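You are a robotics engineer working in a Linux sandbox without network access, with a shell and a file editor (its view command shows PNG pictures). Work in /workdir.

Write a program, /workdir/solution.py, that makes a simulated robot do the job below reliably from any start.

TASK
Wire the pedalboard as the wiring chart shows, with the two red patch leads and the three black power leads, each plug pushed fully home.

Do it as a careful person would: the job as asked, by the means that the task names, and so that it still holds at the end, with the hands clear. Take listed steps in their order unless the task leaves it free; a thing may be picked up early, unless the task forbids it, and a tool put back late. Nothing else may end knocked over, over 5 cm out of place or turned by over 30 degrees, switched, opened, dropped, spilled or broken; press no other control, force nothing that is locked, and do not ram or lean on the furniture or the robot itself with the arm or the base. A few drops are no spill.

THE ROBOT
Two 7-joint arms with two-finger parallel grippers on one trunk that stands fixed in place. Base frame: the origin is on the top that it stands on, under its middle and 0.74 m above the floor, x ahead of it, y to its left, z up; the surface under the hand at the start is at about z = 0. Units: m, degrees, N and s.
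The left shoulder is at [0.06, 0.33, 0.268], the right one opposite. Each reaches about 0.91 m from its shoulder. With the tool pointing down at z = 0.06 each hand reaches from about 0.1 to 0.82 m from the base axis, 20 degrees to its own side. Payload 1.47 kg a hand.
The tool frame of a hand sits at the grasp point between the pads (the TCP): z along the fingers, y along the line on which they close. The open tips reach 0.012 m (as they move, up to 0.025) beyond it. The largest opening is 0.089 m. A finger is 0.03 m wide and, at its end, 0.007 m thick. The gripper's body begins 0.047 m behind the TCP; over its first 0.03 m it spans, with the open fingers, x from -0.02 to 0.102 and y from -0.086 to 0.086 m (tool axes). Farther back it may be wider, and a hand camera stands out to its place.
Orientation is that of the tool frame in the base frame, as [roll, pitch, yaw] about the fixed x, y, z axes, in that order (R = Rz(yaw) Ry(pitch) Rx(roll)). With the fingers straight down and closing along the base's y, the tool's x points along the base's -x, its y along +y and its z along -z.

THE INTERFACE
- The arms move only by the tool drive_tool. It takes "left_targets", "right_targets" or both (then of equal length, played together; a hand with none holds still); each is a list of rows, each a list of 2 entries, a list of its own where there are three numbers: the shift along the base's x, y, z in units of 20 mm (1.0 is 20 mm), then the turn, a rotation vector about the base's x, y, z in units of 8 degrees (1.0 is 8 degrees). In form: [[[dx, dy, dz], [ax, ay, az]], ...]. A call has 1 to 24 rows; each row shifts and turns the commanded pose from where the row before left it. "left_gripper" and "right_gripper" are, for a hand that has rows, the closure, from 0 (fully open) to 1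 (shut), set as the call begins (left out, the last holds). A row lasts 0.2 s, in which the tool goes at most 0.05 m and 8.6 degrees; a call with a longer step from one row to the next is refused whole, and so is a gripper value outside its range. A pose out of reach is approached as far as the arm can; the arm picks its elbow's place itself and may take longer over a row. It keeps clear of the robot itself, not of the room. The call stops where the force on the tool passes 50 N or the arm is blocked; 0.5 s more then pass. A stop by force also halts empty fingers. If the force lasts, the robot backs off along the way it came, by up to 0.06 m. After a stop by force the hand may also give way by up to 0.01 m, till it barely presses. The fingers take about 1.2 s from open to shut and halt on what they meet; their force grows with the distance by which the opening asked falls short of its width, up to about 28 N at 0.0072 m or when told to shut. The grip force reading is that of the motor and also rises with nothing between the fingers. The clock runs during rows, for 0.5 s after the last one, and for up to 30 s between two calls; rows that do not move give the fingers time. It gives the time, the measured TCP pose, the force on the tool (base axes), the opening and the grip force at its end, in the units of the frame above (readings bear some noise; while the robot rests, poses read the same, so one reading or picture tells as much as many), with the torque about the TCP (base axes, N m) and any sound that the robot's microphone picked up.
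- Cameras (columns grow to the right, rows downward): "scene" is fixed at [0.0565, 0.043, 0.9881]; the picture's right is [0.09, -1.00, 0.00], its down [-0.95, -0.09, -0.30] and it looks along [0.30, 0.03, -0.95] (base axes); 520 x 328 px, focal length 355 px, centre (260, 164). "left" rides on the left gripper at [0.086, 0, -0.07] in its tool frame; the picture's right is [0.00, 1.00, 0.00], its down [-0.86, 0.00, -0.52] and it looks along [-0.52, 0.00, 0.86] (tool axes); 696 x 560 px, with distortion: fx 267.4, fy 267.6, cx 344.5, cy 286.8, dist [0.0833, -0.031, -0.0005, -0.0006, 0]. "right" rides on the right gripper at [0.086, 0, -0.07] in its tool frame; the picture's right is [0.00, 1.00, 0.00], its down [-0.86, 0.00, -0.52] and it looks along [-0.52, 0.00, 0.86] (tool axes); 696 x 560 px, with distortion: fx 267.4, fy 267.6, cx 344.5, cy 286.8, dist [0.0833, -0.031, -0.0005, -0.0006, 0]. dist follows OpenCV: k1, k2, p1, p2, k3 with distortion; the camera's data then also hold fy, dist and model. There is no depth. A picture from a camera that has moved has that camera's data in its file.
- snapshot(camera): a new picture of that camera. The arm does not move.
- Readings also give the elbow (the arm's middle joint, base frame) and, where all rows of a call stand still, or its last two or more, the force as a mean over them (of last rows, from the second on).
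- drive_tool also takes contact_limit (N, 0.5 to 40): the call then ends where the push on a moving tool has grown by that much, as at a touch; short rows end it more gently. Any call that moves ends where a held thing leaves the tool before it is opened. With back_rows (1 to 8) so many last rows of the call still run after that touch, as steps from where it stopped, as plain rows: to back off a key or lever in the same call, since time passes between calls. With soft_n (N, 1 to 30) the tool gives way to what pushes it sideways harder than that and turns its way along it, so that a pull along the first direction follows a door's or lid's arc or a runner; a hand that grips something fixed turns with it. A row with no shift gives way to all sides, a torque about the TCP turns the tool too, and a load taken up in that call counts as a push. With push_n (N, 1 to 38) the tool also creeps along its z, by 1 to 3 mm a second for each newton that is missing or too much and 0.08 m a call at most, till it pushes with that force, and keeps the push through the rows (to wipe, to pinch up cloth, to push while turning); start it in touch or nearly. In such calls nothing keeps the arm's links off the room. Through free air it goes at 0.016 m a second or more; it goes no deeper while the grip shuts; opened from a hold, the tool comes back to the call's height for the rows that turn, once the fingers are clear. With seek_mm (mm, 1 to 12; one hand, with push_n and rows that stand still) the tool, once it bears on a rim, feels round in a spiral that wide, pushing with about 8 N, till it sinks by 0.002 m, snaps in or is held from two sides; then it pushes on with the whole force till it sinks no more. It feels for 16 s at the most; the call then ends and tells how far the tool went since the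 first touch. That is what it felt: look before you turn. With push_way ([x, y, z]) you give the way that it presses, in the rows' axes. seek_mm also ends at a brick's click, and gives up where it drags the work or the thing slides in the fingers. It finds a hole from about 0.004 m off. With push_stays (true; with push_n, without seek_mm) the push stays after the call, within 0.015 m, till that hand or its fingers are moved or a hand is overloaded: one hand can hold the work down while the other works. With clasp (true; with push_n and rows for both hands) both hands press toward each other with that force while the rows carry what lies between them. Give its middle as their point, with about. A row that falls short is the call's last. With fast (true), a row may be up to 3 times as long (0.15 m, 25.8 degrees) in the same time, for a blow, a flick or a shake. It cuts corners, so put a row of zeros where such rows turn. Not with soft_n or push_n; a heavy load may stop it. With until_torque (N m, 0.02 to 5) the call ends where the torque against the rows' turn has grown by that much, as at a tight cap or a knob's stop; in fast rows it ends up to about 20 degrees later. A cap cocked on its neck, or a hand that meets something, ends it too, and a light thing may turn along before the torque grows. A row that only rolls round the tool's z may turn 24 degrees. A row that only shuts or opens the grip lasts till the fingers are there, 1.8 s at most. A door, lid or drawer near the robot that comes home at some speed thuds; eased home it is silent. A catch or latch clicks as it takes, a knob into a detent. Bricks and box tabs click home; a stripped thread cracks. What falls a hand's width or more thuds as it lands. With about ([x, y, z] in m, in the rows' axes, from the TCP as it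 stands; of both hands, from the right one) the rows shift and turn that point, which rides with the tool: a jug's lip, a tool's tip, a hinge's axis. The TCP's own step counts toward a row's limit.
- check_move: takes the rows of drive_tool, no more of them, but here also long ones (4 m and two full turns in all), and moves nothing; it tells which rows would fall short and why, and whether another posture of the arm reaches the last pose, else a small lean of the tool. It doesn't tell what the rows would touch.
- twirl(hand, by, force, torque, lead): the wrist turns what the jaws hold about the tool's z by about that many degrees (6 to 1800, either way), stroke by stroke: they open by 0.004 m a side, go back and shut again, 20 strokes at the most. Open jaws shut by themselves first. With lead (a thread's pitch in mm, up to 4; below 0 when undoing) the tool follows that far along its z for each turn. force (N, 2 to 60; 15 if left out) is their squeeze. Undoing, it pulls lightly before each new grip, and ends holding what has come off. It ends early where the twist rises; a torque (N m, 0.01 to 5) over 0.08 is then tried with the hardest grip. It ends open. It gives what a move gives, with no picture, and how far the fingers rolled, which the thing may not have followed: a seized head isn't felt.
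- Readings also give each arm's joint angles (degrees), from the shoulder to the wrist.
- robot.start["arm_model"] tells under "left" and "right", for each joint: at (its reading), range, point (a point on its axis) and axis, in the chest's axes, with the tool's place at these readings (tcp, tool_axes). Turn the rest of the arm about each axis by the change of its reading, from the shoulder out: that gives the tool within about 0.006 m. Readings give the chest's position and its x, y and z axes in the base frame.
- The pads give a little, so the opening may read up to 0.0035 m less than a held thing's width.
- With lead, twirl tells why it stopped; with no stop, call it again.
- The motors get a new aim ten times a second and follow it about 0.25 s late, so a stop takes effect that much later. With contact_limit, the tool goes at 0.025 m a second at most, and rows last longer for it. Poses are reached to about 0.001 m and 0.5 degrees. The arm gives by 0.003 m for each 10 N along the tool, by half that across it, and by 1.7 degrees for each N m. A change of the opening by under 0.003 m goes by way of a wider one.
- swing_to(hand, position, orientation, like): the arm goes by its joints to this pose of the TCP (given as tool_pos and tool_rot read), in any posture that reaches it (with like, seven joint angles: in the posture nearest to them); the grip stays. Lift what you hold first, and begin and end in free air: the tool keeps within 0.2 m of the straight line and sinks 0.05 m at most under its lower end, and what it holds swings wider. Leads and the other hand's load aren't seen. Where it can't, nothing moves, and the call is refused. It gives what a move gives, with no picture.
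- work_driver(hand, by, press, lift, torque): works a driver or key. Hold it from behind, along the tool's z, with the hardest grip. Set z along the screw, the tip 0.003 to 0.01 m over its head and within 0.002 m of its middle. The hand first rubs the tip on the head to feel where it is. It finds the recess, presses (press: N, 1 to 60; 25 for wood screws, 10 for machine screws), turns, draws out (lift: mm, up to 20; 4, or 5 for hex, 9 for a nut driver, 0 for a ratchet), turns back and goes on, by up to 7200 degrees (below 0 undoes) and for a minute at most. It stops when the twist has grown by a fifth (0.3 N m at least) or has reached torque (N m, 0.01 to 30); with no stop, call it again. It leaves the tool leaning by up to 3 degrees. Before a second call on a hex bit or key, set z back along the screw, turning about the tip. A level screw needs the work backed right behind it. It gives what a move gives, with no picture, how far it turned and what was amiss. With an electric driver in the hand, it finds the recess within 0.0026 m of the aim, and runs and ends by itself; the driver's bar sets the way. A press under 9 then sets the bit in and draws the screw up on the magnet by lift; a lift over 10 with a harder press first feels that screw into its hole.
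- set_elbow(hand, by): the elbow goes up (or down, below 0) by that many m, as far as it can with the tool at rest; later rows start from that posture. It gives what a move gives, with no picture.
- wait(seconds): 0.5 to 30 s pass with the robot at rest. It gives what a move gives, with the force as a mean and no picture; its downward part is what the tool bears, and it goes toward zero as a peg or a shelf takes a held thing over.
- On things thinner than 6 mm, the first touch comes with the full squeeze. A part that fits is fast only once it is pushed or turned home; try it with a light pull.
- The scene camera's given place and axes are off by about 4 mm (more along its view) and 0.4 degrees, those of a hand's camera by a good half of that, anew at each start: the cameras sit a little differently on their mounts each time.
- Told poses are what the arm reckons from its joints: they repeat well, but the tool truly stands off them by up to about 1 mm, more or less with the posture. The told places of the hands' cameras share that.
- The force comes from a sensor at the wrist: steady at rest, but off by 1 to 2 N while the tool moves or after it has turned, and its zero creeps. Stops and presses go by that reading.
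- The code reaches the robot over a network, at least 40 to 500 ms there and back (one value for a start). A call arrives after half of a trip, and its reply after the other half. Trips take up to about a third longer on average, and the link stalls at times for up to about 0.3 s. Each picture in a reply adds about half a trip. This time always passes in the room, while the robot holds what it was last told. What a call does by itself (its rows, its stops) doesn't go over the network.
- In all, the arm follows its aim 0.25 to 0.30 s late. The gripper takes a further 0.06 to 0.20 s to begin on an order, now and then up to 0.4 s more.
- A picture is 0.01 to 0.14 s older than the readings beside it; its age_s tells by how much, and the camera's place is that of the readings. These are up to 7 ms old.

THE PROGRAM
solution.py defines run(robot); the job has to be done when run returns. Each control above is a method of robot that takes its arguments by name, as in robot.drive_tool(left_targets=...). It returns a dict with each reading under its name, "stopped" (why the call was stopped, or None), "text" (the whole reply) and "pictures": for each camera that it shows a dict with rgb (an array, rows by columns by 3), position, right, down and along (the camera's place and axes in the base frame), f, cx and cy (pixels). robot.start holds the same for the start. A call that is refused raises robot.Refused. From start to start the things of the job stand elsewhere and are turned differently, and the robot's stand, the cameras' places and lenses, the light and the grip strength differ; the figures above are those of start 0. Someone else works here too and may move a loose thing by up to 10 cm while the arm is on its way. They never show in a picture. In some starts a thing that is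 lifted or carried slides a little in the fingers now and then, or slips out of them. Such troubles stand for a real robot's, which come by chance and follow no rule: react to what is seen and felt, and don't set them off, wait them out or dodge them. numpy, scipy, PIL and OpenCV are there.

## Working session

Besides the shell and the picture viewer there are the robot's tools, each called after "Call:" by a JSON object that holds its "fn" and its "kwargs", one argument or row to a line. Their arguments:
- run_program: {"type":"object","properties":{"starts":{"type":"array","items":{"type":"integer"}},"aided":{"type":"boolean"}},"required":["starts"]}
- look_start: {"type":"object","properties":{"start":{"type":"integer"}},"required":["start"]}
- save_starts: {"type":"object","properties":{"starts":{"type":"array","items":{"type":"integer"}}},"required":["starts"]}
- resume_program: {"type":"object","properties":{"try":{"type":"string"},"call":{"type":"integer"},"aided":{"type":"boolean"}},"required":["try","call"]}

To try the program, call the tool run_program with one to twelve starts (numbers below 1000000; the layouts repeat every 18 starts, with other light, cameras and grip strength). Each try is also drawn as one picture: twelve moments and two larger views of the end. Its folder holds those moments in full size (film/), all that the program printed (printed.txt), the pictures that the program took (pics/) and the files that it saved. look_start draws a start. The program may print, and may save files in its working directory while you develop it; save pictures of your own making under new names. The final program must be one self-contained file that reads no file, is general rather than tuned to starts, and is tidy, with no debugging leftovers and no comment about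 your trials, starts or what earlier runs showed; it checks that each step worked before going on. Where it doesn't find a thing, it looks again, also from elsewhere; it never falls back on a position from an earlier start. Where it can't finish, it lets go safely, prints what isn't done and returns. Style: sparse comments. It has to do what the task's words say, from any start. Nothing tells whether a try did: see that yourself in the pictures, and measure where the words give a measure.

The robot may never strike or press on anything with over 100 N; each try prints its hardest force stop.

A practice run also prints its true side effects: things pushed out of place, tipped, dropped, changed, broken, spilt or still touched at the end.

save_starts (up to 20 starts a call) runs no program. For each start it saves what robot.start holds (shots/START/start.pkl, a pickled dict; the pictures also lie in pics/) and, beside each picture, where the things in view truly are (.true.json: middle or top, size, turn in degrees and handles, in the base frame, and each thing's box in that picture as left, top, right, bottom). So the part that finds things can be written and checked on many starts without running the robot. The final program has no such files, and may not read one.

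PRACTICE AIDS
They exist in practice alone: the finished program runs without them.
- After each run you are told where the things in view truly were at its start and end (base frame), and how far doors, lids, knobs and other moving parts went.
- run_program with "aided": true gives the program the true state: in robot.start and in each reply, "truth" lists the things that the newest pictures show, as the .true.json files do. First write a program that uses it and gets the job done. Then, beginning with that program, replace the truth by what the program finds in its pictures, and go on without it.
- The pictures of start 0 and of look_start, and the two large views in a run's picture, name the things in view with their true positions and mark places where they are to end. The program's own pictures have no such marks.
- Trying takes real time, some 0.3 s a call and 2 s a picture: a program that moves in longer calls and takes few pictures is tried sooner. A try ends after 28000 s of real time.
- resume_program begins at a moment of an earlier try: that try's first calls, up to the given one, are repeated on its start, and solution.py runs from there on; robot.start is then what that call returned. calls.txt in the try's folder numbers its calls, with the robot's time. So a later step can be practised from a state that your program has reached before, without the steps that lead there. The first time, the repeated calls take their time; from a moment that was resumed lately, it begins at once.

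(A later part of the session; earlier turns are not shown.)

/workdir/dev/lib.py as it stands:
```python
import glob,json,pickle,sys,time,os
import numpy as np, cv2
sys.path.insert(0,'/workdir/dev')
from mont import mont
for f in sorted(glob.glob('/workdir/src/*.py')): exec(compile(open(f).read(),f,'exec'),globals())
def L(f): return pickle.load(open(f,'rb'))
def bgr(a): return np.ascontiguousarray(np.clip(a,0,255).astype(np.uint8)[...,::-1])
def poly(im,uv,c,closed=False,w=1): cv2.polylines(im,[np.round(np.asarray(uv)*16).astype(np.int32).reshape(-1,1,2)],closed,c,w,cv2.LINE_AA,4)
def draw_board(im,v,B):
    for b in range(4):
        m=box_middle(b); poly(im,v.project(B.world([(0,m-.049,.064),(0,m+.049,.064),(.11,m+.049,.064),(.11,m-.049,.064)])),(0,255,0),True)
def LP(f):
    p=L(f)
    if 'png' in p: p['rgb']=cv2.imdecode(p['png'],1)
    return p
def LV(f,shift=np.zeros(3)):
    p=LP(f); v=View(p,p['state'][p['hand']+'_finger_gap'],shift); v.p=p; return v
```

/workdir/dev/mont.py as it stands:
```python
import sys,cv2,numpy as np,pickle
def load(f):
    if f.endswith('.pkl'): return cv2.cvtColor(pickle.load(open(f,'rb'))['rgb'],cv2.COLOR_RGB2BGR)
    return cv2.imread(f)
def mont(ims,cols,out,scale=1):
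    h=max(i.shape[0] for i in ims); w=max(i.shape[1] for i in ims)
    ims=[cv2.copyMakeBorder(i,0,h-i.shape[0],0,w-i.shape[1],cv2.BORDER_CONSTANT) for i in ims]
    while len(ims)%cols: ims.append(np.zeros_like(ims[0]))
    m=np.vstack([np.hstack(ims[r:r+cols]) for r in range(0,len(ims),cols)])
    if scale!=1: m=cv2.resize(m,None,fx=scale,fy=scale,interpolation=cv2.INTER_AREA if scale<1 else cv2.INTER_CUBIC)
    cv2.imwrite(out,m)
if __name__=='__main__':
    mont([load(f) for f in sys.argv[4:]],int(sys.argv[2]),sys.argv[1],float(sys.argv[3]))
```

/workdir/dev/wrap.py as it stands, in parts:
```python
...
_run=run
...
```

Call:
{"fn": "run_program", "kwargs": {
  "starts": [19,20,21,23,24,25,27,29,30,32,33,34],
  "aided": true
}}

```text
start 19: the program ran to its end; ended at 13 s after 11 calls; force stops 0; side effects: none; picture: runs/005_start19/film.png
truly, at the start (base frame, m): red patch lead middle [0.349, -0.003, 0.004]; patch plug middle [0.341, 0.237, 0.007], turned 11.0 degrees; patch plug middle [0.325, -0.244, 0.007], turned 176.0 degrees; red patch lead middle [0.275, 0.081, 0.003]; patch plug middle [0.281, 0.323, 0.007], turned 12.0 degrees; patch plug middle [0.268, -0.161, 0.007], turned 159.0 degrees; black power lead middle [0.427, -0.077, 0.002]; power plug middle [0.369, 0.101, 0.005], turned 18.0 degrees; power plug middle [0.482, -0.255, 0.005], turned -162.0 degrees; black power lead middle [0.327, -0.037, 0.002]; power plug middle [0.306, 0.143, 0.005], turned 166.0 degrees; power plug middle [0.374, -0.217, 0.005], turned 5.0 degrees; black power lead middle [0.187, 0.073, 0.002]; power plug middle [0.171, 0.26, 0.005], turned -175.0 degrees; power plug middle [0.205, -0.112, 0.005], turned 6.0 degrees; pedalboard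 middle [0.488, 0.039, 0.04], turned -85.0 degrees
truly, at the end (base frame, m): red patch lead middle [0.349, -0.003, 0.004]; patch plug middle [0.341, 0.237, 0.007], turned 11.0 degrees; patch plug middle [0.325, -0.244, 0.007], turned 176.0 degrees; red patch lead middle [0.275, 0.081, 0.003]; patch plug middle [0.281, 0.323, 0.007], turned 12.0 degrees; patch plug middle [0.268, -0.161, 0.007], turned 159.0 degrees; black power lead middle [0.427, -0.077, 0.002]; power plug middle [0.369, 0.101, 0.005], turned 18.0 degrees; power plug middle [0.482, -0.255, 0.005], turned -162.0 degrees; black power lead middle [0.327, -0.037, 0.002]; power plug middle [0.306, 0.143, 0.005], turned 166.0 degrees; power plug middle [0.374, -0.217, 0.005], turned 5.0 degrees; black power lead middle [0.187, 0.073, 0.002]; power plug middle [0.171, 0.26, 0.005], turned -175.0 degrees; power plug middle [0.205, -0.112, 0.005], turned 6.0 degrees; pedalboard middle [0.488, 0.039, 0.04], turned -85.0 degrees
   [1] 2s run l [0.2496, 0.3801, 0.3594] [-179.8, 0.2, -179.9] F[0.2, -0.1, -0.3] g19.5 r [0.3753, -0.0003, 0.3779] [-179.9, -8.0, 179.9] F[-0.2, -0.3, 0.2] g19.5 
   [2] snapshot right run
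Board(origin=array([0.43128075, 0.03042565, 0.        ]), yaw=np.float64(0.09336043064032006)) 0.7603376138770193
   [3] 6s run r [0.5113, 0.0373, 0.3521] [-179.8, 48.0, -174.5] F[-0.3, 0.0, 0.3] g19.5 
   [4] snapshot right run
   [5] 9s run r [0.4245, 0.03, 0.2412] [179.8, -24.9, -174.4] F[-0.5, 0.0, 0.3] g19.5 
   [6] snapshot right run
Board(origin=array([0.4314626 , 0.03012004, 0.        ]), yaw=np.float64(0.0987837451969536)) 0.8077944705360813
   [7] 11s run r [0.3626, 0.0233, 0.1539] [179.9, 14.8, -174.7] F[-0.2, -0.2, 0.5] g19.5 
   [8] snapshot right run
   [9] 13s run r [0.4069, -0.0302, 0.0998] [179.8, -0.1, -174.4] F[-0.1, 0.1, 0.5] g10.7 
   [10] snapshot right run
   [11] snapshot left run
real 20 cpu 1

start 20: the program ran to its end; ended at 12 s after 11 calls; force stops 0; side effects: none; picture: runs/005_start20/film.png
truly, at the start (base frame, m): red patch lead middle [0.33, 0.001, 0.004]; patch plug middle [0.343, 0.243, 0.007], turned 177.0 degrees; patch plug middle [0.318, -0.24, 0.007], turned -3.0 degrees; red patch lead middle [0.255, -0.013, 0.003]; patch plug middle [0.265, 0.229, 0.007], turned 8.0 degrees; patch plug middle [0.243, -0.254, 0.007], turned 163.0 degrees; black power lead middle [0.382, -0.06, 0.002]; power plug middle [0.402, 0.126, 0.005], turned 173.0 degrees; power plug middle [0.361, -0.245, 0.005], turned -6.0 degrees; black power lead middle [0.34, 0.062, 0.002]; power plug middle [0.376, 0.244, 0.005], turned -7.0 degrees; power plug middle [0.289, -0.117, 0.005], turned 167.0 degrees; black power lead middle [0.222, -0.039, 0.002]; power plug middle [0.241, 0.147, 0.005], turned 174.0 degrees; power plug middle [0.206, -0.225, 0.005], turned -5.0 degrees; wiring chart middle [0.669, 0.022, 0.191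], turned -91.0 degrees
truly, at the end (base frame, m): red patch lead middle [0.33, 0.001, 0.004]; patch plug middle [0.343, 0.243, 0.007], turned 177.0 degrees; patch plug middle [0.318, -0.24, 0.007], turned -3.0 degrees; red patch lead middle [0.255, -0.013, 0.003]; patch plug middle [0.265, 0.229, 0.007], turned 8.0 degrees; patch plug middle [0.243, -0.254, 0.007], turned 163.0 degrees; black power lead middle [0.382, -0.06, 0.002]; power plug middle [0.402, 0.126, 0.005], turned 173.0 degrees; power plug middle [0.361, -0.245, 0.005], turned -6.0 degrees; black power lead middle [0.34, 0.062, 0.002]; power plug middle [0.376, 0.244, 0.005], turned -7.0 degrees; power plug middle [0.289, -0.117, 0.005], turned 167.0 degrees; black power lead middle [0.222, -0.039, 0.002]; power plug middle [0.241, 0.147, 0.005], turned 174.0 degrees; power plug middle [0.206, -0.225, 0.005], turned -5.0 degrees; pedalboard middle [0.504, -0.003, 0.039], turned -89.0 degrees
   [1] 3s run l [0.2494, 0.3802, 0.36] [-179.9, 0.0, 179.9] F[0.0, 0.3, 0.6] g19.5 r [0.3754, 0.0002, 0.3785] [179.9, -7.8, -179.9] F[-0.2, -0.1, 0.1] g20.0 
   [2] snapshot right run
Board(origin=array([ 0.44364757, -0.00304563,  0.        ]), yaw=np.float64(0.02281389468278989)) 0.7509254178537531
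   [3] 5s run r [0.5226, -0.0015, 0.3523] [-179.9, 48.0, -178.6] F[0.0, 0.0, 1.3] g20.0 
   [4] snapshot right run
   [5] 8s run r [0.4375, -0.0032, 0.2406] [179.8, -25.0, -178.4] F[0.0, 0.1, 0.7] g20.0 
   [6] snapshot right run
Board(origin=array([ 0.44342417, -0.00353442,  0.        ]), yaw=np.float64(0.024804804149375387)) 0.7562150752036494
   [7] 10s run r [0.3754, -0.0047, 0.1543] [-179.9, 15.1, -178.5] F[0.2, 0.2, 0.6] g20.0 
   [8] snapshot right run
   [9] 11s run r [0.4151, -0.0607, 0.0996] [179.9, -0.1, -178.9] F[-0.1, -0.4, 0.4] g10.9 
   [10] snapshot right run
   [11] snapshot left run
real 19 cpu 1

start 21: the program ran to its end; ended at 13 s after 11 calls; force stops 0; side effects: none; picture: runs/005_start21/film.png
truly, at the start (base frame, m): red patch lead middle [0.346, -0.011, 0.003]; patch plug middle [0.34, 0.231, 0.007], turned 9.0 degrees; patch plug middle [0.351, -0.253, 0.007], turned 175.0 degrees; red patch lead middle [0.266, -0.087, 0.004]; patch plug middle [0.158, 0.12, 0.007], turned 37.0 degrees; patch plug middle [0.297, -0.324, 0.007], turned -177.0 degrees; black power lead middle [0.386, -0.089, 0.002]; power plug middle [0.364, 0.096, 0.005], turned -174.0 degrees; power plug middle [0.407, -0.275, 0.005], turned 7.0 degrees; black power lead middle [0.276, 0.086, 0.002]; power plug middle [0.24, 0.269, 0.005], turned -169.0 degrees; power plug middle [0.31, -0.098, 0.005], turned 11.0 degrees; black power lead middle [0.218, -0.016, 0.002]; power plug middle [0.218, 0.171, 0.005], turned -180.0 degrees; power plug middle [0.222, -0.203, 0.005], turned 1.0 degrees; pedalboard middle [0.495, 0.025, 0.039], turned -87.0 degrees
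truly, at the end (base frame, m): red patch lead middle [0.346, -0.011, 0.003]; patch plug middle [0.34, 0.231, 0.007], turned 9.0 degrees; patch plug middle [0.351, -0.253, 0.007], turned 175.0 degrees; red patch lead middle [0.266, -0.087, 0.004]; patch plug middle [0.158, 0.12, 0.007], turned 37.0 degrees; black power lead middle [0.386, -0.089, 0.002]; power plug middle [0.364, 0.096, 0.005], turned -174.0 degrees; power plug middle [0.407, -0.275, 0.005], turned 7.0 degrees; black power lead middle [0.276, 0.086, 0.002]; power plug middle [0.24, 0.269, 0.005], turned -169.0 degrees; power plug middle [0.31, -0.098, 0.005], turned 11.0 degrees; black power lead middle [0.218, -0.016, 0.002]; power plug middle [0.218, 0.171, 0.005], turned -180.0 degrees; power plug middle [0.222, -0.203, 0.005], turned 1.0 degrees; pedalboard middle [0.495, 0.025, 0.039], turned -87.0 degrees; wiring chart middle [0.661, 0.02, 0.191], turned -90.0 degrees
   [1] 3s run l [0.2505, 0.3799, 0.3605] [179.9, -0.1, -180.0] F[-0.1, 0.1, 0.0] g20.5 r [0.3754, 0.0002, 0.3783] [179.8, -7.9, -179.9] F[0.0, -0.1, 0.3] g20.1 
   [2] snapshot right run
Board(origin=array([0.43376654, 0.02371121, 0.        ]), yaw=np.float64(0.06247919987886558)) 0.7485891560072919
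   [3] 6s run r [0.5135, 0.0292, 0.3523] [180.0, 47.8, -176.7] F[-0.6, -0.4, -1.0] g20.1 
   [4] snapshot right run
   [5] 9s run r [0.4269, 0.0229, 0.2409] [179.7, -24.7, -175.9] F[0.5, 0.4, 0.6] g20.1 
   [6] snapshot right run
Board(origin=array([0.43521998, 0.02326496, 0.        ]), yaw=np.float64(0.06691086577923594)) 0.7901145282544588
   [7] 11s run r [0.3665, 0.0175, 0.1548] [179.9, 15.0, -176.3] F[-0.2, 0.1, -0.2] g20.1 
   [8] snapshot right run
   [9] 12s run r [0.4092, -0.0354, 0.0994] [179.9, 0.0, -176.1] F[-0.2, 0.0, 0.6] g11.2 
   [10] snapshot right run
   [11] snapshot left run
real 19 cpu 1

start 23: the program ran to its end; ended at 14 s after 11 calls; force stops 0; side effects: none; picture: runs/005_start23/film.png
truly, at the start (base frame, m): red patch lead middle [0.352, 0.055, 0.003]; patch plug middle [0.361, 0.297, 0.007], turned -175.0 degrees; patch plug middle [0.34, -0.186, 0.007], turned -2.0 degrees; red patch lead middle [0.307, -0.072, 0.003]; patch plug middle [0.268, 0.167, 0.007], turned 24.0 degrees; patch plug middle [0.344, -0.311, 0.007], turned 168.0 degrees; black power lead middle [0.301, -0.017, 0.005]; power plug middle [0.143, 0.02, 0.006], turned 94.0 degrees; power plug middle [0.375, -0.164, 0.005], turned -178.0 degrees; black power lead middle [0.325, 0.126, 0.002]; power plug middle [0.329, 0.313, 0.005], turned 178.0 degrees; power plug middle [0.322, -0.061, 0.005], turned -1.0 degrees; black power lead middle [0.216, 0.041, 0.002]; power plug middle [0.222, 0.228, 0.005], turned 178.0 degrees; power plug middle [0.214, -0.145, 0.005], turned -1.0 degrees; pedalboard middle [0.498, -0.007, 0.039], turned -93.0 degrees
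truly, at the end (base frame, m): red patch lead middle [0.352, 0.055, 0.003]; patch plug middle [0.361, 0.297, 0.007], turned -175.0 degrees; patch plug middle [0.34, -0.186, 0.007], turned -2.0 degrees; red patch lead middle [0.307, -0.072, 0.003]; patch plug middle [0.268, 0.167, 0.007], turned 24.0 degrees; patch plug middle [0.344, -0.311, 0.007], turned 168.0 degrees; black power lead middle [0.301, -0.017, 0.005]; power plug middle [0.143, 0.02, 0.006], turned 94.0 degrees; power plug middle [0.375, -0.164, 0.005], turned -178.0 degrees; black power lead middle [0.325, 0.126, 0.002]; power plug middle [0.329, 0.313, 0.005], turned 178.0 degrees; power plug middle [0.322, -0.061, 0.005], turned -1.0 degrees; black power lead middle [0.216, 0.041, 0.002]; power plug middle [0.222, 0.228, 0.005], turned 178.0 degrees; power plug middle [0.214, -0.145, 0.005], turned -1.0 degrees; pedalboard middle [0.498, -0.007, 0.039], turned -93.0 degrees
   [1] 3s run l [0.2506, 0.3794, 0.3606] [-179.9, 0.1, 180.0] F[-0.1, 0.1, 0.1] g20.1 r [0.3755, -0.0001, 0.379] [180.0, -8.2, -179.9] F[0.1, 0.2, 0.4] g20.4 
   [2] snapshot right run
Board(origin=array([ 0.43825232, -0.00456554,  0.        ]), yaw=np.float64(-0.04485463899643368)) 0.7644937814698508
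   [3] 6s run r [0.5173, -0.008, 0.3529] [-179.7, 48.1, 177.6] F[-0.2, -0.4, 0.2] g20.4 
   [4] snapshot right run
   [5] 9s run r [0.4319, -0.0043, 0.2411] [179.7, -24.9, 177.5] F[-0.1, 0.1, -0.1] g20.4 
   [6] snapshot right run
Board(origin=array([ 0.43836997, -0.00362793,  0.        ]), yaw=np.float64(-0.04319388275334673)) 0.8017320334164421
   [7] 12s run r [0.3703, -0.0002, 0.1552] [179.8, 15.0, 177.3] F[-0.1, -0.4, 0.5] g20.4 
   [8] snapshot right run
   [9] 13s run r [0.4055, -0.0592, 0.0998] [179.8, 0.1, 177.6] F[-0.3, 0.1, -0.1] g11.2 
   [10] snapshot right run
   [11] snapshot left run
real 20 cpu 1

start 24: the program ran to its end; ended at 13 s after 11 calls; force stops 0; side effects: none; picture: runs/005_start24/film.png
truly, at the start (base frame, m): red patch lead middle [0.38, -0.109, 0.003]; patch plug middle [0.328, 0.127, 0.007], turned 23.0 degrees; patch plug middle [0.432, -0.345, 0.007], turned -176.0 degrees; red patch lead middle [0.285, 0.057, 0.003]; patch plug middle [0.294, 0.299, 0.007], turned 8.0 degrees; patch plug middle [0.274, -0.185, 0.007], turned 163.0 degrees; black power lead middle [0.399, 0.02, 0.003]; power plug middle [0.395, 0.206, 0.005], turned 0.0 degrees; power plug middle [0.386, -0.165, 0.006], turned -168.0 degrees; black power lead middle [0.374, 0.097, 0.003]; power plug middle [0.337, 0.28, 0.005], turned -171.0 degrees; power plug middle [0.423, -0.083, 0.006], turned 9.0 degrees; black power lead middle [0.221, -0.043, 0.002]; power plug middle [0.208, 0.143, 0.005], turned -176.0 degrees; power plug middle [0.237, -0.229, 0.005], turned 5.0 degrees; pedalboard middle [0.501, -0.013, 0.039], turned -90.0 degrees
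truly, at the end (base frame, m): red patch lead middle [0.38, -0.109, 0.003]; patch plug middle [0.328, 0.127, 0.007], turned 23.0 degrees; patch plug middle [0.432, -0.345, 0.007], turned -176.0 degrees; red patch lead middle [0.285, 0.057, 0.003]; patch plug middle [0.294, 0.299, 0.007], turned 8.0 degrees; patch plug middle [0.274, -0.185, 0.007], turned 163.0 degrees; black power lead middle [0.399, 0.02, 0.003]; power plug middle [0.395, 0.206, 0.005], turned 0.0 degrees; power plug middle [0.386, -0.165, 0.006], turned -168.0 degrees; black power lead middle [0.374, 0.097, 0.003]; power plug middle [0.337, 0.28, 0.005], turned -171.0 degrees; power plug middle [0.423, -0.083, 0.006], turned 9.0 degrees; black power lead middle [0.221, -0.043, 0.002]; power plug middle [0.208, 0.143, 0.005], turned -176.0 degrees; power plug middle [0.237, -0.229, 0.005], turned 5.0 degrees; pedalboard middle [0.501, -0.013, 0.039], turned -90.0 degrees
   [1] 3s run l [0.2495, 0.3801, 0.3595] [-180.0, 0.0, 180.0] F[0.2, 0.4, -0.2] g19.6 r [0.376, -0.0005, 0.3786] [179.9, -7.9, -180.0] F[-0.1, -0.2, -0.2] g20.4 
   [2] snapshot right run
Board(origin=array([ 0.44372377, -0.01505263,  0.        ]), yaw=np.float64(0.011168783331010328)) 0.739680342658146
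   [3] 6s run r [0.5241, -0.0146, 0.3521] [-179.8, 48.1, -179.0] F[0.3, 0.8, 0.9] g20.4 
   [4] snapshot right run
   [5] 9s run r [0.4377, -0.0153, 0.2403] [179.8, -25.0, -179.1] F[-0.5, 0.2, -0.5] g20.4 
   [6] snapshot right run
Board(origin=array([ 0.44419143, -0.01389766,  0.        ]), yaw=np.float64(0.013746215693066364)) 0.7711878324809827
   [7] 11s run r [0.3758, -0.0154, 0.1549] [-179.8, 14.9, -179.5] F[0.4, 0.3, 0.4] g20.4 
   [8] snapshot right run
   [9] 13s run r [0.4157, -0.0702, 0.0993] [-180.0, -0.2, -179.2] F[0.0, 0.1, 0.6] g11.2 
   [10] snapshot right run
   [11] snapshot left run
real 20 cpu 1

start 25: the program ran to its end; ended at 14 s after 11 calls; force stops 0; side effects: none; picture: runs/005_start25/film.png
truly, at the start (base frame, m): red patch lead middle [0.337, 0.01, 0.004]; patch plug middle [0.339, 0.252, 0.007], turned 179.0 degrees; patch plug middle [0.339, -0.232, 0.007], turned 1.0 degrees; red patch lead middle [0.24, -0.064, 0.003]; patch plug middle [0.194, 0.173, 0.007], turned 156.0 degrees; patch plug middle [0.288, -0.301, 0.007], turned 19.0 degrees; black power lead middle [0.351, 0.033, 0.004]; power plug middle [0.369, 0.217, 0.005], turned 179.0 degrees; power plug middle [0.289, -0.14, 0.005], turned -31.0 degrees; black power lead middle [0.331, -0.049, 0.002]; power plug middle [0.289, 0.132, 0.005], turned 5.0 degrees; power plug middle [0.386, -0.228, 0.005], turned -167.0 degrees; black power lead middle [0.261, 0.052, 0.003]; power plug middle [0.283, 0.238, 0.005], turned -6.0 degrees; power plug middle [0.212, -0.126, 0.006], turned 158.0 degrees; wiring chart middle [0.661, 0.02, 0.191], turned -90.0 degrees
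truly, at the end (base frame, m): red patch lead middle [0.337, 0.01, 0.004]; patch plug middle [0.339, 0.252, 0.007], turned 179.0 degrees; patch plug middle [0.339, -0.232, 0.007], turned 1.0 degrees; red patch lead middle [0.24, -0.064, 0.003]; patch plug middle [0.194, 0.173, 0.007], turned 156.0 degrees; patch plug middle [0.288, -0.301, 0.007], turned 19.0 degrees; black power lead middle [0.351, 0.033, 0.004]; power plug middle [0.369, 0.217, 0.005], turned 179.0 degrees; power plug middle [0.289, -0.14, 0.005], turned -31.0 degrees; black power lead middle [0.331, -0.049, 0.002]; power plug middle [0.289, 0.132, 0.005], turned 5.0 degrees; power plug middle [0.386, -0.228, 0.005], turned -167.0 degrees; black power lead middle [0.261, 0.052, 0.003]; power plug middle [0.283, 0.238, 0.005], turned -6.0 degrees; power plug middle [0.212, -0.126, 0.006], turned 158.0 degrees; pedalboard middle [0.485, 0.068, 0.039], turned -94.0 degrees
   [1] 2s run l [0.2492, 0.3806, 0.3601] [-179.8, 0.4, -179.8] F[0.2, 0.1, 0.0] g19.6 r [0.3754, 0.0001, 0.3787] [-179.9, -8.1, -179.9] F[0.3, 0.0, -0.1] g19.6 
   [2] snapshot right run
Board(origin=array([0.43003111, 0.0704779 , 0.        ]), yaw=np.float64(-0.07432138300118718)) 0.7416318753037592
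   [3] 6s run r [0.5084, 0.0653, 0.3526] [179.8, 47.9, 175.4] F[-0.5, -0.1, -0.1] g19.6 
   [4] snapshot right run
   [5] 9s run r [0.4231, 0.0716, 0.2418] [179.6, -24.9, 176.2] F[0.2, -0.2, 0.2] g19.6 
   [6] snapshot right run
Board(origin=array([0.4288412 , 0.07027475, 0.        ]), yaw=np.float64(-0.07121395470363415)) 0.750262251078923
   [7] 12s run r [0.3601, 0.0744, 0.1551] [180.0, 14.7, 175.7] F[0.1, 0.1, 0.2] g19.6 
   [8] snapshot right run
   [9] 13s run r [0.3949, 0.016, 0.0998] [179.7, -0.1, 176.0] F[-0.3, -0.3, 0.1] g10.9 
   [10] snapshot right run
   [11] snapshot left run
real 20 cpu 1

start 27: the program ran to its end; ended at 13 s after 11 calls; force stops 0; side effects: none; picture: runs/005_start27/film.png
truly, at the start (base frame, m): red patch lead middle [0.361, -0.048, 0.003]; patch plug middle [0.336, 0.193, 0.007], turned -7.0 degrees; patch plug middle [0.385, -0.288, 0.007], turned -175.0 degrees; red patch lead middle [0.284, -0.018, 0.003]; patch plug middle [0.272, 0.224, 0.007], turned 18.0 degrees; patch plug middle [0.294, -0.26, 0.007], turned 160.0 degrees; black power lead middle [0.389, 0.052, 0.002]; power plug middle [0.391, 0.238, 0.005], turned 179.0 degrees; power plug middle [0.387, -0.135, 0.005], turned 0.0 degrees; black power lead middle [0.333, 0.086, 0.002]; power plug middle [0.36, 0.27, 0.005], turned 171.0 degrees; power plug middle [0.306, -0.099, 0.005], turned -8.0 degrees; black power lead middle [0.23, -0.08, 0.002]; power plug middle [0.219, 0.106, 0.005], turned -177.0 degrees; power plug middle [0.245, -0.266, 0.005], turned 4.0 degrees; wiring chart middle [0.661, 0.029, 0.191], turned -90.0 degrees
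truly, at the end (base frame, m): red patch lead middle [0.361, -0.048, 0.003]; patch plug middle [0.336, 0.193, 0.007], turned -7.0 degrees; patch plug middle [0.385, -0.288, 0.007], turned -175.0 degrees; red patch lead middle [0.284, -0.018, 0.003]; patch plug middle [0.272, 0.224, 0.007], turned 18.0 degrees; patch plug middle [0.294, -0.26, 0.007], turned 160.0 degrees; black power lead middle [0.389, 0.052, 0.002]; power plug middle [0.391, 0.238, 0.005], turned 179.0 degrees; power plug middle [0.387, -0.135, 0.005], turned 0.0 degrees; black power lead middle [0.333, 0.086, 0.002]; power plug middle [0.36, 0.27, 0.005], turned 171.0 degrees; power plug middle [0.306, -0.099, 0.005], turned -8.0 degrees; black power lead middle [0.23, -0.08, 0.002]; power plug middle [0.219, 0.106, 0.005], turned -177.0 degrees; power plug middle [0.245, -0.266, 0.005], turned 4.0 degrees; pedalboard middle [0.483, 0.054, 0.039], turned -91.0 degrees
   [1] 3s run l [0.2507, 0.3795, 0.3607] [179.9, 0.1, 179.9] F[0.0, 0.0, -0.1] g20.0 r [0.3756, 0.0005, 0.3782] [179.8, -8.0, 179.9] F[-0.3, 0.1, -0.3] g20.0 
   [2] snapshot right run
Board(origin=array([0.42450315, 0.05470287, 0.        ]), yaw=np.float64(-0.02354643042979117)) 0.7371454875625111
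   [3] 6s run r [0.5045, 0.0525, 0.3522] [-179.8, 48.0, 178.7] F[0.0, -0.1, 0.7] g20.0 
   [4] snapshot right run
   [5] 9s run r [0.4187, 0.0555, 0.2406] [180.0, -25.0, 178.8] F[-0.3, -0.2, 0.4] g20.0 
   [6] snapshot right run
Board(origin=array([0.42498966, 0.05360905, 0.        ]), yaw=np.float64(-0.02079809428399678)) 0.7587533917343408
   [7] 11s run r [0.3567, 0.0548, 0.1548] [179.9, 14.8, 178.7] F[-0.2, 0.0, -0.5] g20.0 
   [8] snapshot right run
   [9] 12s run r [0.3941, -0.0029, 0.0999] [179.7, 0.0, 178.7] F[-0.1, -0.3, -0.2] g10.8 
   [10] snapshot right run
   [11] snapshot left run
real 19 cpu 1

start 29: the program ran to its end; ended at 16 s after 11 calls; force stops 0; side effects: none; picture: runs/005_start29/film.png
truly, at the start (base frame, m): red patch lead middle [0.324, -0.018, 0.003]; patch plug middle [0.337, 0.224, 0.007], turned 4.0 degrees; patch plug middle [0.31, -0.259, 0.007], turned 170.0 degrees; red patch lead middle [0.234, 0.086, 0.003]; patch plug middle [0.196, 0.325, 0.007], turned 19.0 degrees; patch plug middle [0.269, -0.153, 0.007], turned 174.0 degrees; black power lead middle [0.397, 0.085, 0.002]; power plug middle [0.403, 0.272, 0.005], turned 177.0 degrees; power plug middle [0.39, -0.101, 0.005], turned -1.0 degrees; black power lead middle [0.407, -0.088, 0.003]; power plug middle [0.388, 0.098, 0.006], turned -160.0 degrees; power plug middle [0.422, -0.274, 0.005], turned 4.0 degrees; black power lead middle [0.24, -0.048, 0.002]; power plug middle [0.208, 0.136, 0.005], turned -170.0 degrees; power plug middle [0.275, -0.232, 0.005], turned 11.0 degrees; wiring chart middle [0.661, 0.02, 0.191], turned -90.0 degrees
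truly, at the end (base frame, m): red patch lead middle [0.324, -0.018, 0.003]; patch plug middle [0.337, 0.224, 0.007], turned 4.0 degrees; patch plug middle [0.31, -0.259, 0.007], turned 170.0 degrees; red patch lead middle [0.234, 0.086, 0.003]; patch plug middle [0.196, 0.325, 0.007], turned 19.0 degrees; patch plug middle [0.269, -0.153, 0.007], turned 174.0 degrees; black power lead middle [0.397, 0.085, 0.002]; power plug middle [0.403, 0.272, 0.005], turned 177.0 degrees; power plug middle [0.39, -0.101, 0.005], turned -1.0 degrees; black power lead middle [0.407, -0.088, 0.003]; power plug middle [0.388, 0.098, 0.006], turned -160.0 degrees; power plug middle [0.422, -0.274, 0.005], turned 4.0 degrees; black power lead middle [0.24, -0.048, 0.002]; power plug middle [0.208, 0.136, 0.005], turned -170.0 degrees; power plug middle [0.275, -0.232, 0.005], turned 11.0 degrees; pedalboard middle [0.5, 0.053, 0.039], turned -88.0 degrees
   [1] 3s run l [0.2495, 0.3796, 0.3606] [-179.9, 0.1, 180.0] F[0.0, -0.1, 0.0] g20.0 r [0.3756, -0.0009, 0.3791] [179.8, -8.0, -179.7] F[-0.1, -0.3, 0.4] g20.0 
   [2] snapshot right run
Board(origin=array([0.44105399, 0.0501731 , 0.        ]), yaw=np.float64(0.03936952000164693)) 0.7478895202372808
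   [3] 6s run r [0.5208, 0.0522, 0.3524] [-179.9, 47.6, -177.9] F[0.5, 2.0, -0.3] g20.0 
   [4] snapshot right run
   [5] 10s run r [0.4344, 0.0505, 0.2396] [179.9, -24.8, -177.6] F[-0.2, -0.9, 0.7] g20.0 
   [6] snapshot right run
Board(origin=array([0.44108396, 0.05003078, 0.        ]), yaw=np.float64(0.04343483441797247)) 0.792613414893473
   [7] 13s run r [0.3724, 0.0478, 0.1552] [179.8, 15.0, -177.5] F[0.4, 0.1, -0.4] g20.0 
   [8] snapshot right run
   [9] 15s run r [0.4134, -0.0072, 0.0994] [180.0, 0.1, -177.7] F[0.4, -0.1, 0.3] g11.2 
   [10] snapshot right run
   [11] snapshot left run
real 22 cpu 1

start 30: the program ran to its end; ended at 16 s after 11 calls; force stops 0; side effects: none; picture: runs/005_start30/film.png
truly, at the start (base frame, m): red patch lead middle [0.263, 0.08, 0.003]; patch plug middle [0.439, 0.247, 0.007], turned -38.0 degrees; patch plug middle [0.087, -0.086, 0.007], turned 126.0 degrees; red patch lead middle [0.29, 0.191, 0.003]; patch plug middle [0.461, 0.362, 0.007], turned -35.0 degrees; patch plug middle [0.117, 0.021, 0.007], turned 120.0 degrees; black power lead middle [0.327, 0.078, 0.002]; power plug middle [0.456, 0.213, 0.005], turned 136.0 degrees; power plug middle [0.198, -0.057, 0.005], turned -43.0 degrees; black power lead middle [0.325, 0.173, 0.002]; power plug middle [0.456, 0.307, 0.005], turned 135.0 degrees; power plug middle [0.196, 0.039, 0.005], turned -44.0 degrees; black power lead middle [0.238, 0.248, 0.002]; power plug middle [0.353, 0.395, 0.005], turned 142.0 degrees; power plug middle [0.125, 0.099, 0.005], turned -37.0 degrees; wiring chart middle [0.558, -0.097, 0.191], turned -133.0 degrees
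truly, at the end (base frame, m): red patch lead middle [0.263, 0.08, 0.003]; patch plug middle [0.439, 0.247, 0.007], turned -38.0 degrees; patch plug middle [0.087, -0.086, 0.007], turned 126.0 degrees; red patch lead middle [0.29, 0.191, 0.003]; patch plug middle [0.461, 0.362, 0.007], turned -35.0 degrees; patch plug middle [0.117, 0.021, 0.007], turned 120.0 degrees; black power lead middle [0.327, 0.078, 0.002]; power plug middle [0.456, 0.213, 0.005], turned 136.0 degrees; power plug middle [0.198, -0.057, 0.005], turned -43.0 degrees; black power lead middle [0.325, 0.173, 0.002]; power plug middle [0.456, 0.307, 0.005], turned 135.0 degrees; power plug middle [0.196, 0.039, 0.005], turned -44.0 degrees; black power lead middle [0.238, 0.248, 0.002]; power plug middle [0.353, 0.395, 0.005], turned 142.0 degrees; power plug middle [0.125, 0.099, 0.005], turned -37.0 degrees; pedalboard middle [0.398, 0.017, 0.039], turned -134.0 degrees
   [1] 2s run l [0.2496, 0.3793, 0.3589] [179.9, 0.5, 180.0] F[0.1, -0.1, 0.4] g19.7 r [0.3759, 0.0002, 0.3792] [179.8, -7.9, 179.9] F[0.1, -0.2, -0.2] g20.0 
   [2] snapshot right run
Board(origin=array([0.35690278, 0.05543957, 0.        ]), yaw=np.float64(-0.7769506018584412)) 0.5772103754524998
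   [3] 6s run r [0.4131, 0.0002, 0.3524] [179.8, 47.8, 135.2] F[-3.2, 1.1, 3.4] g20.0 
   [4] snapshot right run
   [5] 10s run r [0.352, 0.0602, 0.2404] [179.9, -25.0, 135.3] F[-0.1, 0.5, 1.4] g20.0 
   [6] snapshot right run
Board(origin=array([0.35541822, 0.05414423, 0.        ]), yaw=np.float64(-0.7748205786418786)) 0.7401887994063527
   [7] 12s run r [0.3071, 0.1017, 0.1547] [-180.0, 14.9, 135.6] F[-1.8, 0.6, 2.8] g20.0 
   [8] snapshot right run
   [9] 15s run r [0.2946, 0.0344, 0.1002] [-179.9, 0.2, 136.0] F[-1.3, 0.8, 2.2] g10.7 
   [10] snapshot right run
   [11] snapshot left run
real 20 cpu 1

start 32: the program ran to its end; ended at 12 s after 11 calls; force stops 0; side effects: none; picture: runs/005_start32/film.png
truly, at the start (base frame, m): red patch lead middle [0.324, -0.014, 0.003]; patch plug middle [0.298, 0.225, 0.007], turned -171.0 degrees; patch plug middle [0.317, -0.255, 0.007], turned 165.0 degrees; red patch lead middle [0.268, 0.06, 0.003]; patch plug middle [0.26, 0.302, 0.007], turned 12.0 degrees; patch plug middle [0.273, -0.182, 0.007], turned 167.0 degrees; black power lead middle [0.382, -0.033, 0.002]; power plug middle [0.383, 0.154, 0.005], turned 179.0 degrees; power plug middle [0.379, -0.219, 0.005], turned 0.0 degrees; black power lead middle [0.361, 0.118, 0.002]; power plug middle [0.334, 0.303, 0.005], turned -171.0 degrees; power plug middle [0.392, -0.066, 0.006], turned 8.0 degrees; black power lead middle [0.204, 0.007, 0.002]; power plug middle [0.198, 0.194, 0.005], turned -178.0 degrees; power plug middle [0.214, -0.18, 0.005], turned 3.0 degrees; pedalboard middle [0.498, -0.014, 0.039], turned -89.0 degrees
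truly, at the end (base frame, m): red patch lead middle [0.324, -0.014, 0.003]; patch plug middle [0.298, 0.225, 0.007], turned -171.0 degrees; patch plug middle [0.317, -0.255, 0.007], turned 165.0 degrees; red patch lead middle [0.268, 0.06, 0.003]; patch plug middle [0.26, 0.302, 0.007], turned 12.0 degrees; patch plug middle [0.273, -0.182, 0.007], turned 167.0 degrees; black power lead middle [0.382, -0.033, 0.002]; power plug middle [0.383, 0.154, 0.005], turned 179.0 degrees; power plug middle [0.379, -0.219, 0.005], turned 0.0 degrees; black power lead middle [0.361, 0.118, 0.002]; power plug middle [0.334, 0.303, 0.005], turned -171.0 degrees; power plug middle [0.392, -0.066, 0.006], turned 8.0 degrees; black power lead middle [0.204, 0.007, 0.002]; power plug middle [0.198, 0.194, 0.005], turned -178.0 degrees; power plug middle [0.214, -0.18, 0.005], turned 3.0 degrees; pedalboard middle [0.498, -0.014, 0.039], turned -89.0 degrees
   [1] 2s run l [0.2496, 0.3803, 0.3601] [-180.0, 0.1, -180.0] F[0.1, -0.1, 0.1] g20.3 r [0.3749, 0.0015, 0.3784] [-179.7, -7.7, -179.8] F[-0.3, 0.2, 0.1] g20.3 
   [2] snapshot right run
Board(origin=array([ 0.4424476 , -0.01673011,  0.        ]), yaw=np.float64(0.01095132056938428)) 0.731576173177688
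   [3] 5s run r [0.5219, -0.0153, 0.3524] [179.8, 47.8, -179.7] F[-0.3, 0.0, -0.3] g20.3 
   [4] snapshot right run
   [5] 8s run r [0.4358, -0.0157, 0.2404] [179.6, -25.0, -179.1] F[0.4, -0.5, 0.1] g20.3 
   [6] snapshot right run
Board(origin=array([ 0.44280639, -0.01398637,  0.        ]), yaw=np.float64(0.014837337252134283)) 0.7537966363010302
   [7] 10s run r [0.3751, -0.0155, 0.1545] [179.9, 14.9, -179.4] F[-0.1, -0.5, 0.0] g20.3 
   [8] snapshot right run
   [9] 12s run r [0.4139, -0.0713, 0.0996] [-179.8, 0.2, -179.0] F[0.4, -0.8, 0.4] g11.2 
   [10] snapshot right run
   [11] snapshot left run
real 18 cpu 1

start 33: the program ran to its end; ended at 15 s after 11 calls; force stops 0; side effects: none; picture: runs/005_start33/film.png
truly, at the start (base frame, m): red patch lead middle [0.361, 0.051, 0.003]; patch plug middle [0.387, 0.292, 0.007], turned 174.0 degrees; patch plug middle [0.339, -0.189, 0.007], turned -5.0 degrees; red patch lead middle [0.241, -0.027, 0.003]; patch plug middle [0.268, 0.213, 0.007], turned 4.0 degrees; patch plug middle [0.212, -0.268, 0.007], turned 159.0 degrees; black power lead middle [0.386, 0.0, 0.023]; power plug middle [0.477, 0.13, 0.069], turned 119.0 degrees; power plug middle [0.381, -0.175, 0.005], turned 3.0 degrees; black power lead middle [0.298, 0.067, 0.002]; power plug middle [0.31, 0.254, 0.005], turned 176.0 degrees; power plug middle [0.287, -0.119, 0.005], turned -3.0 degrees; black power lead middle [0.201, 0.024, 0.002]; power plug middle [0.207, 0.21, 0.005], turned 178.0 degrees; power plug middle [0.199, -0.163, 0.005], turned -1.0 degrees; pedalboard middle [0.485, 0.013, 0.039], turned -91.0 degrees
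truly, at the end (base frame, m): red patch lead middle [0.361, 0.051, 0.003]; patch plug middle [0.387, 0.292, 0.007], turned 174.0 degrees; patch plug middle [0.339, -0.189, 0.007], turned -5.0 degrees; red patch lead middle [0.241, -0.027, 0.003]; patch plug middle [0.268, 0.213, 0.007], turned 4.0 degrees; patch plug middle [0.212, -0.268, 0.007], turned 159.0 degrees; black power lead middle [0.386, 0.0, 0.023]; power plug middle [0.477, 0.13, 0.069], turned 119.0 degrees; power plug middle [0.381, -0.175, 0.005], turned 3.0 degrees; black power lead middle [0.298, 0.067, 0.002]; power plug middle [0.31, 0.254, 0.005], turned 176.0 degrees; power plug middle [0.287, -0.119, 0.005], turned -3.0 degrees; black power lead middle [0.201, 0.024, 0.002]; power plug middle [0.207, 0.21, 0.005], turned 178.0 degrees; power plug middle [0.199, -0.163, 0.005], turned -1.0 degrees; pedalboard middle [0.485, 0.013, 0.039], turned -91.0 degrees
   [1] 3s run l [0.2496, 0.38, 0.359] [-179.8, 0.2, 180.0] F[-0.1, -0.4, 0.4] g19.5 r [0.3751, -0.0002, 0.3789] [-179.8, -7.8, -179.9] F[-0.4, 0.3, 0.2] g19.5 
   [2] snapshot right run
Board(origin=array([0.4273845 , 0.01362264, 0.        ]), yaw=np.float64(-0.009626686929085401)) 0.7108171201215421
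   [3] 6s run r [0.5076, 0.0129, 0.3524] [-179.6, 47.9, 179.6] F[-0.1, -0.4, -0.1] g19.5 
   [4] snapshot right run
   [5] 10s run r [0.4222, 0.0138, 0.24] [179.8, -25.2, 179.7] F[0.0, -0.5, -0.4] g19.5 
   [6] snapshot right run
Board(origin=array([0.42733944, 0.01371693, 0.        ]), yaw=np.float64(-0.008273940728955787)) 0.7564605729044818
   [7] 12s run r [0.3593, 0.0149, 0.1548] [-179.9, 15.1, 179.2] F[-0.5, 0.2, 0.1] g19.5 
   [8] snapshot right run
   [9] 14s run r [0.397, -0.0423, 0.1002] [179.7, 0.2, 179.5] F[0.2, 0.2, -0.1] g10.9 
   [10] snapshot right run
   [11] snapshot left run
real 20 cpu 1

start 34: the program ran to its end; ended at 16 s after 11 calls; force stops 0; side effects: none; picture: runs/005_start34/film.png
truly, at the start (base frame, m): red patch lead middle [0.335, -0.004, 0.003]; patch plug middle [0.334, 0.238, 0.007], turned 9.0 degrees; patch plug middle [0.335, -0.246, 0.007], turned 172.0 degrees; red patch lead middle [0.256, 0.056, 0.003]; patch plug middle [0.246, 0.296, 0.007], turned -2.0 degrees; patch plug middle [0.268, -0.185, 0.007], turned -179.0 degrees; black power lead middle [0.375, 0.001, 0.002]; power plug middle [0.38, 0.187, 0.005], turned 173.0 degrees; power plug middle [0.371, -0.186, 0.005], turned -1.0 degrees; black power lead middle [0.305, 0.028, 0.003]; power plug middle [0.366, 0.199, 0.006], turned 161.0 degrees; power plug middle [0.301, -0.157, 0.005], turned 5.0 degrees; black power lead middle [0.257, 0.125, 0.002]; power plug middle [0.292, 0.306, 0.005], turned 173.0 degrees; power plug middle [0.243, -0.055, 0.005], turned 14.0 degrees; pedalboard middle [0.48, 0.001, 0.039], turned -88.0 degrees
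truly, at the end (base frame, m): red patch lead middle [0.335, -0.004, 0.003]; patch plug middle [0.334, 0.238, 0.007], turned 9.0 degrees; patch plug middle [0.335, -0.246, 0.007], turned 172.0 degrees; red patch lead middle [0.256, 0.056, 0.003]; patch plug middle [0.246, 0.296, 0.007], turned -2.0 degrees; patch plug middle [0.268, -0.185, 0.007], turned -179.0 degrees; black power lead middle [0.375, 0.001, 0.002]; power plug middle [0.38, 0.187, 0.005], turned 173.0 degrees; power plug middle [0.371, -0.186, 0.005], turned -1.0 degrees; black power lead middle [0.305, 0.028, 0.003]; power plug middle [0.366, 0.199, 0.006], turned 161.0 degrees; power plug middle [0.301, -0.157, 0.005], turned 5.0 degrees; black power lead middle [0.257, 0.125, 0.002]; power plug middle [0.292, 0.306, 0.005], turned 173.0 degrees; power plug middle [0.243, -0.055, 0.005], turned 14.0 degrees; pedalboard middle [0.48, 0.001, 0.039], turned -88.0 degrees
   [1] 2s run l [0.2496, 0.3804, 0.3599] [-179.7, 0.1, 179.9] F[0.2, 0.1, 0.1] g20.1 r [0.3754, 0.0002, 0.3783] [-180.0, -7.8, 179.8] F[0.3, 0.3, -0.2] g20.4 
   [2] snapshot right run
Board(origin=array([ 0.42169392, -0.00155354,  0.        ]), yaw=np.float64(0.03430893798404707)) 0.7504529898925069
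   [3] 6s run r [0.5004, 0.0018, 0.3522] [-179.8, 47.8, -177.9] F[-0.4, -0.8, 1.4] g20.4 
   [4] snapshot right run
   [5] 10s run r [0.4155, -0.0016, 0.2418] [179.7, -24.9, -178.0] F[-0.4, 0.5, 0.2] g20.4 
   [6] snapshot right run
Board(origin=array([ 0.42184594, -0.00138606,  0.        ]), yaw=np.float64(0.03575178054558292)) 0.7589369620894431
   [7] 13s run r [0.3527, -0.0045, 0.1551] [-180.0, 15.1, -178.0] F[0.0, -0.1, 0.5] g20.4 
   [8] snapshot right run
   [9] 15s run r [0.3942, -0.0594, 0.0994] [-179.9, -0.1, -177.9] F[0.0, 0.6, -0.4] g11.6 
   [10] snapshot right run
   [11] snapshot left run
real 21 cpu 1
```

```bash
cd /workdir; ls runs; cat runs/*start30/printed.txt; tail -qn1 runs/*/printed.txt
```

```text
002_start0
003_start0
004_start0
005_start19
005_start20
005_start21
005_start23
005_start24
005_start25
005_start27
005_start29
005_start30
005_start32
005_start33
005_start34
   [1] 2s run l [0.2496, 0.3793, 0.3589] [179.9, 0.5, 180.0] F[0.1, -0.1, 0.4] g19.7 r [0.3759, 0.0002, 0.3792] [179.8, -7.9, 179.9] F[0.1, -0.2, -0.2] g20.0 
   [2] snapshot right run
Board(origin=array([0.35690278, 0.05543957, 0.        ]), yaw=np.float64(-0.7769506018584412)) 0.5772103754524998
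   [3] 6s run r [0.4131, 0.0002, 0.3524] [179.8, 47.8, 135.2] F[-3.2, 1.1, 3.4] g20.0 
   [4] snapshot right run
   [5] 10s run r [0.352, 0.0602, 0.2404] [179.9, -25.0, 135.3] F[-0.1, 0.5, 1.4] g20.0 
   [6] snapshot right run
Board(origin=array([0.35541822, 0.05414423, 0.        ]), yaw=np.float64(-0.7748205786418786)) 0.7401887994063527
   [7] 12s run r [0.3071, 0.1017, 0.1547] [-180.0, 14.9, 135.6] F[-1.8, 0.6, 2.8] g20.0 
   [8] snapshot right run
   [9] 15s run r [0.2946, 0.0344, 0.1002] [-179.9, 0.2, 136.0] F[-1.3, 0.8, 2.2] g10.7 
   [10] snapshot right run
   [11] snapshot left run
real 20 cpu 1
chest axes: [[1.0, -0.0001, 0.0], [0.0001, 1.0, 0.0], [0.0, 0.0, 1.0]]
snap held5 1.92 
move right [ 0.3912 -0.1805  0.1533] -> [0.3906, -0.1798, 0.1527] [179.9, -0.1, 173.7]  F [-0.6, 0.0, -0.7] gap 0.0243 t 185.3 []
real 20 cpu 1
real 19 cpu 1
real 19 cpu 1
real 20 cpu 1
real 20 cpu 1
real 20 cpu 1
real 19 cpu 1
real 22 cpu 1
real 20 cpu 1
real 18 cpu 1
real 20 cpu 1
real 21 cpu 1
```

```bash
cd /workdir; cat > /tmp/a.py <<'E'
exec(open('/workdir/dev/lib.py').read())
ims=[bgr(LV(f).rgb)[:400] for f in sorted(glob.glob('runs/005*/p004*'))]
mont(ims,4,'v/a.png',0.56)
ims=[bgr(LV(f'runs/005_start{s}/p{k:03d}_run.pkl').rgb) for s,k in[(30,6),(34,6),(33,8),(33,10)]]
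mont(ims,2,'v/b.png',1)
E
python3 /tmp/a.py
```

```text
(no output)
```

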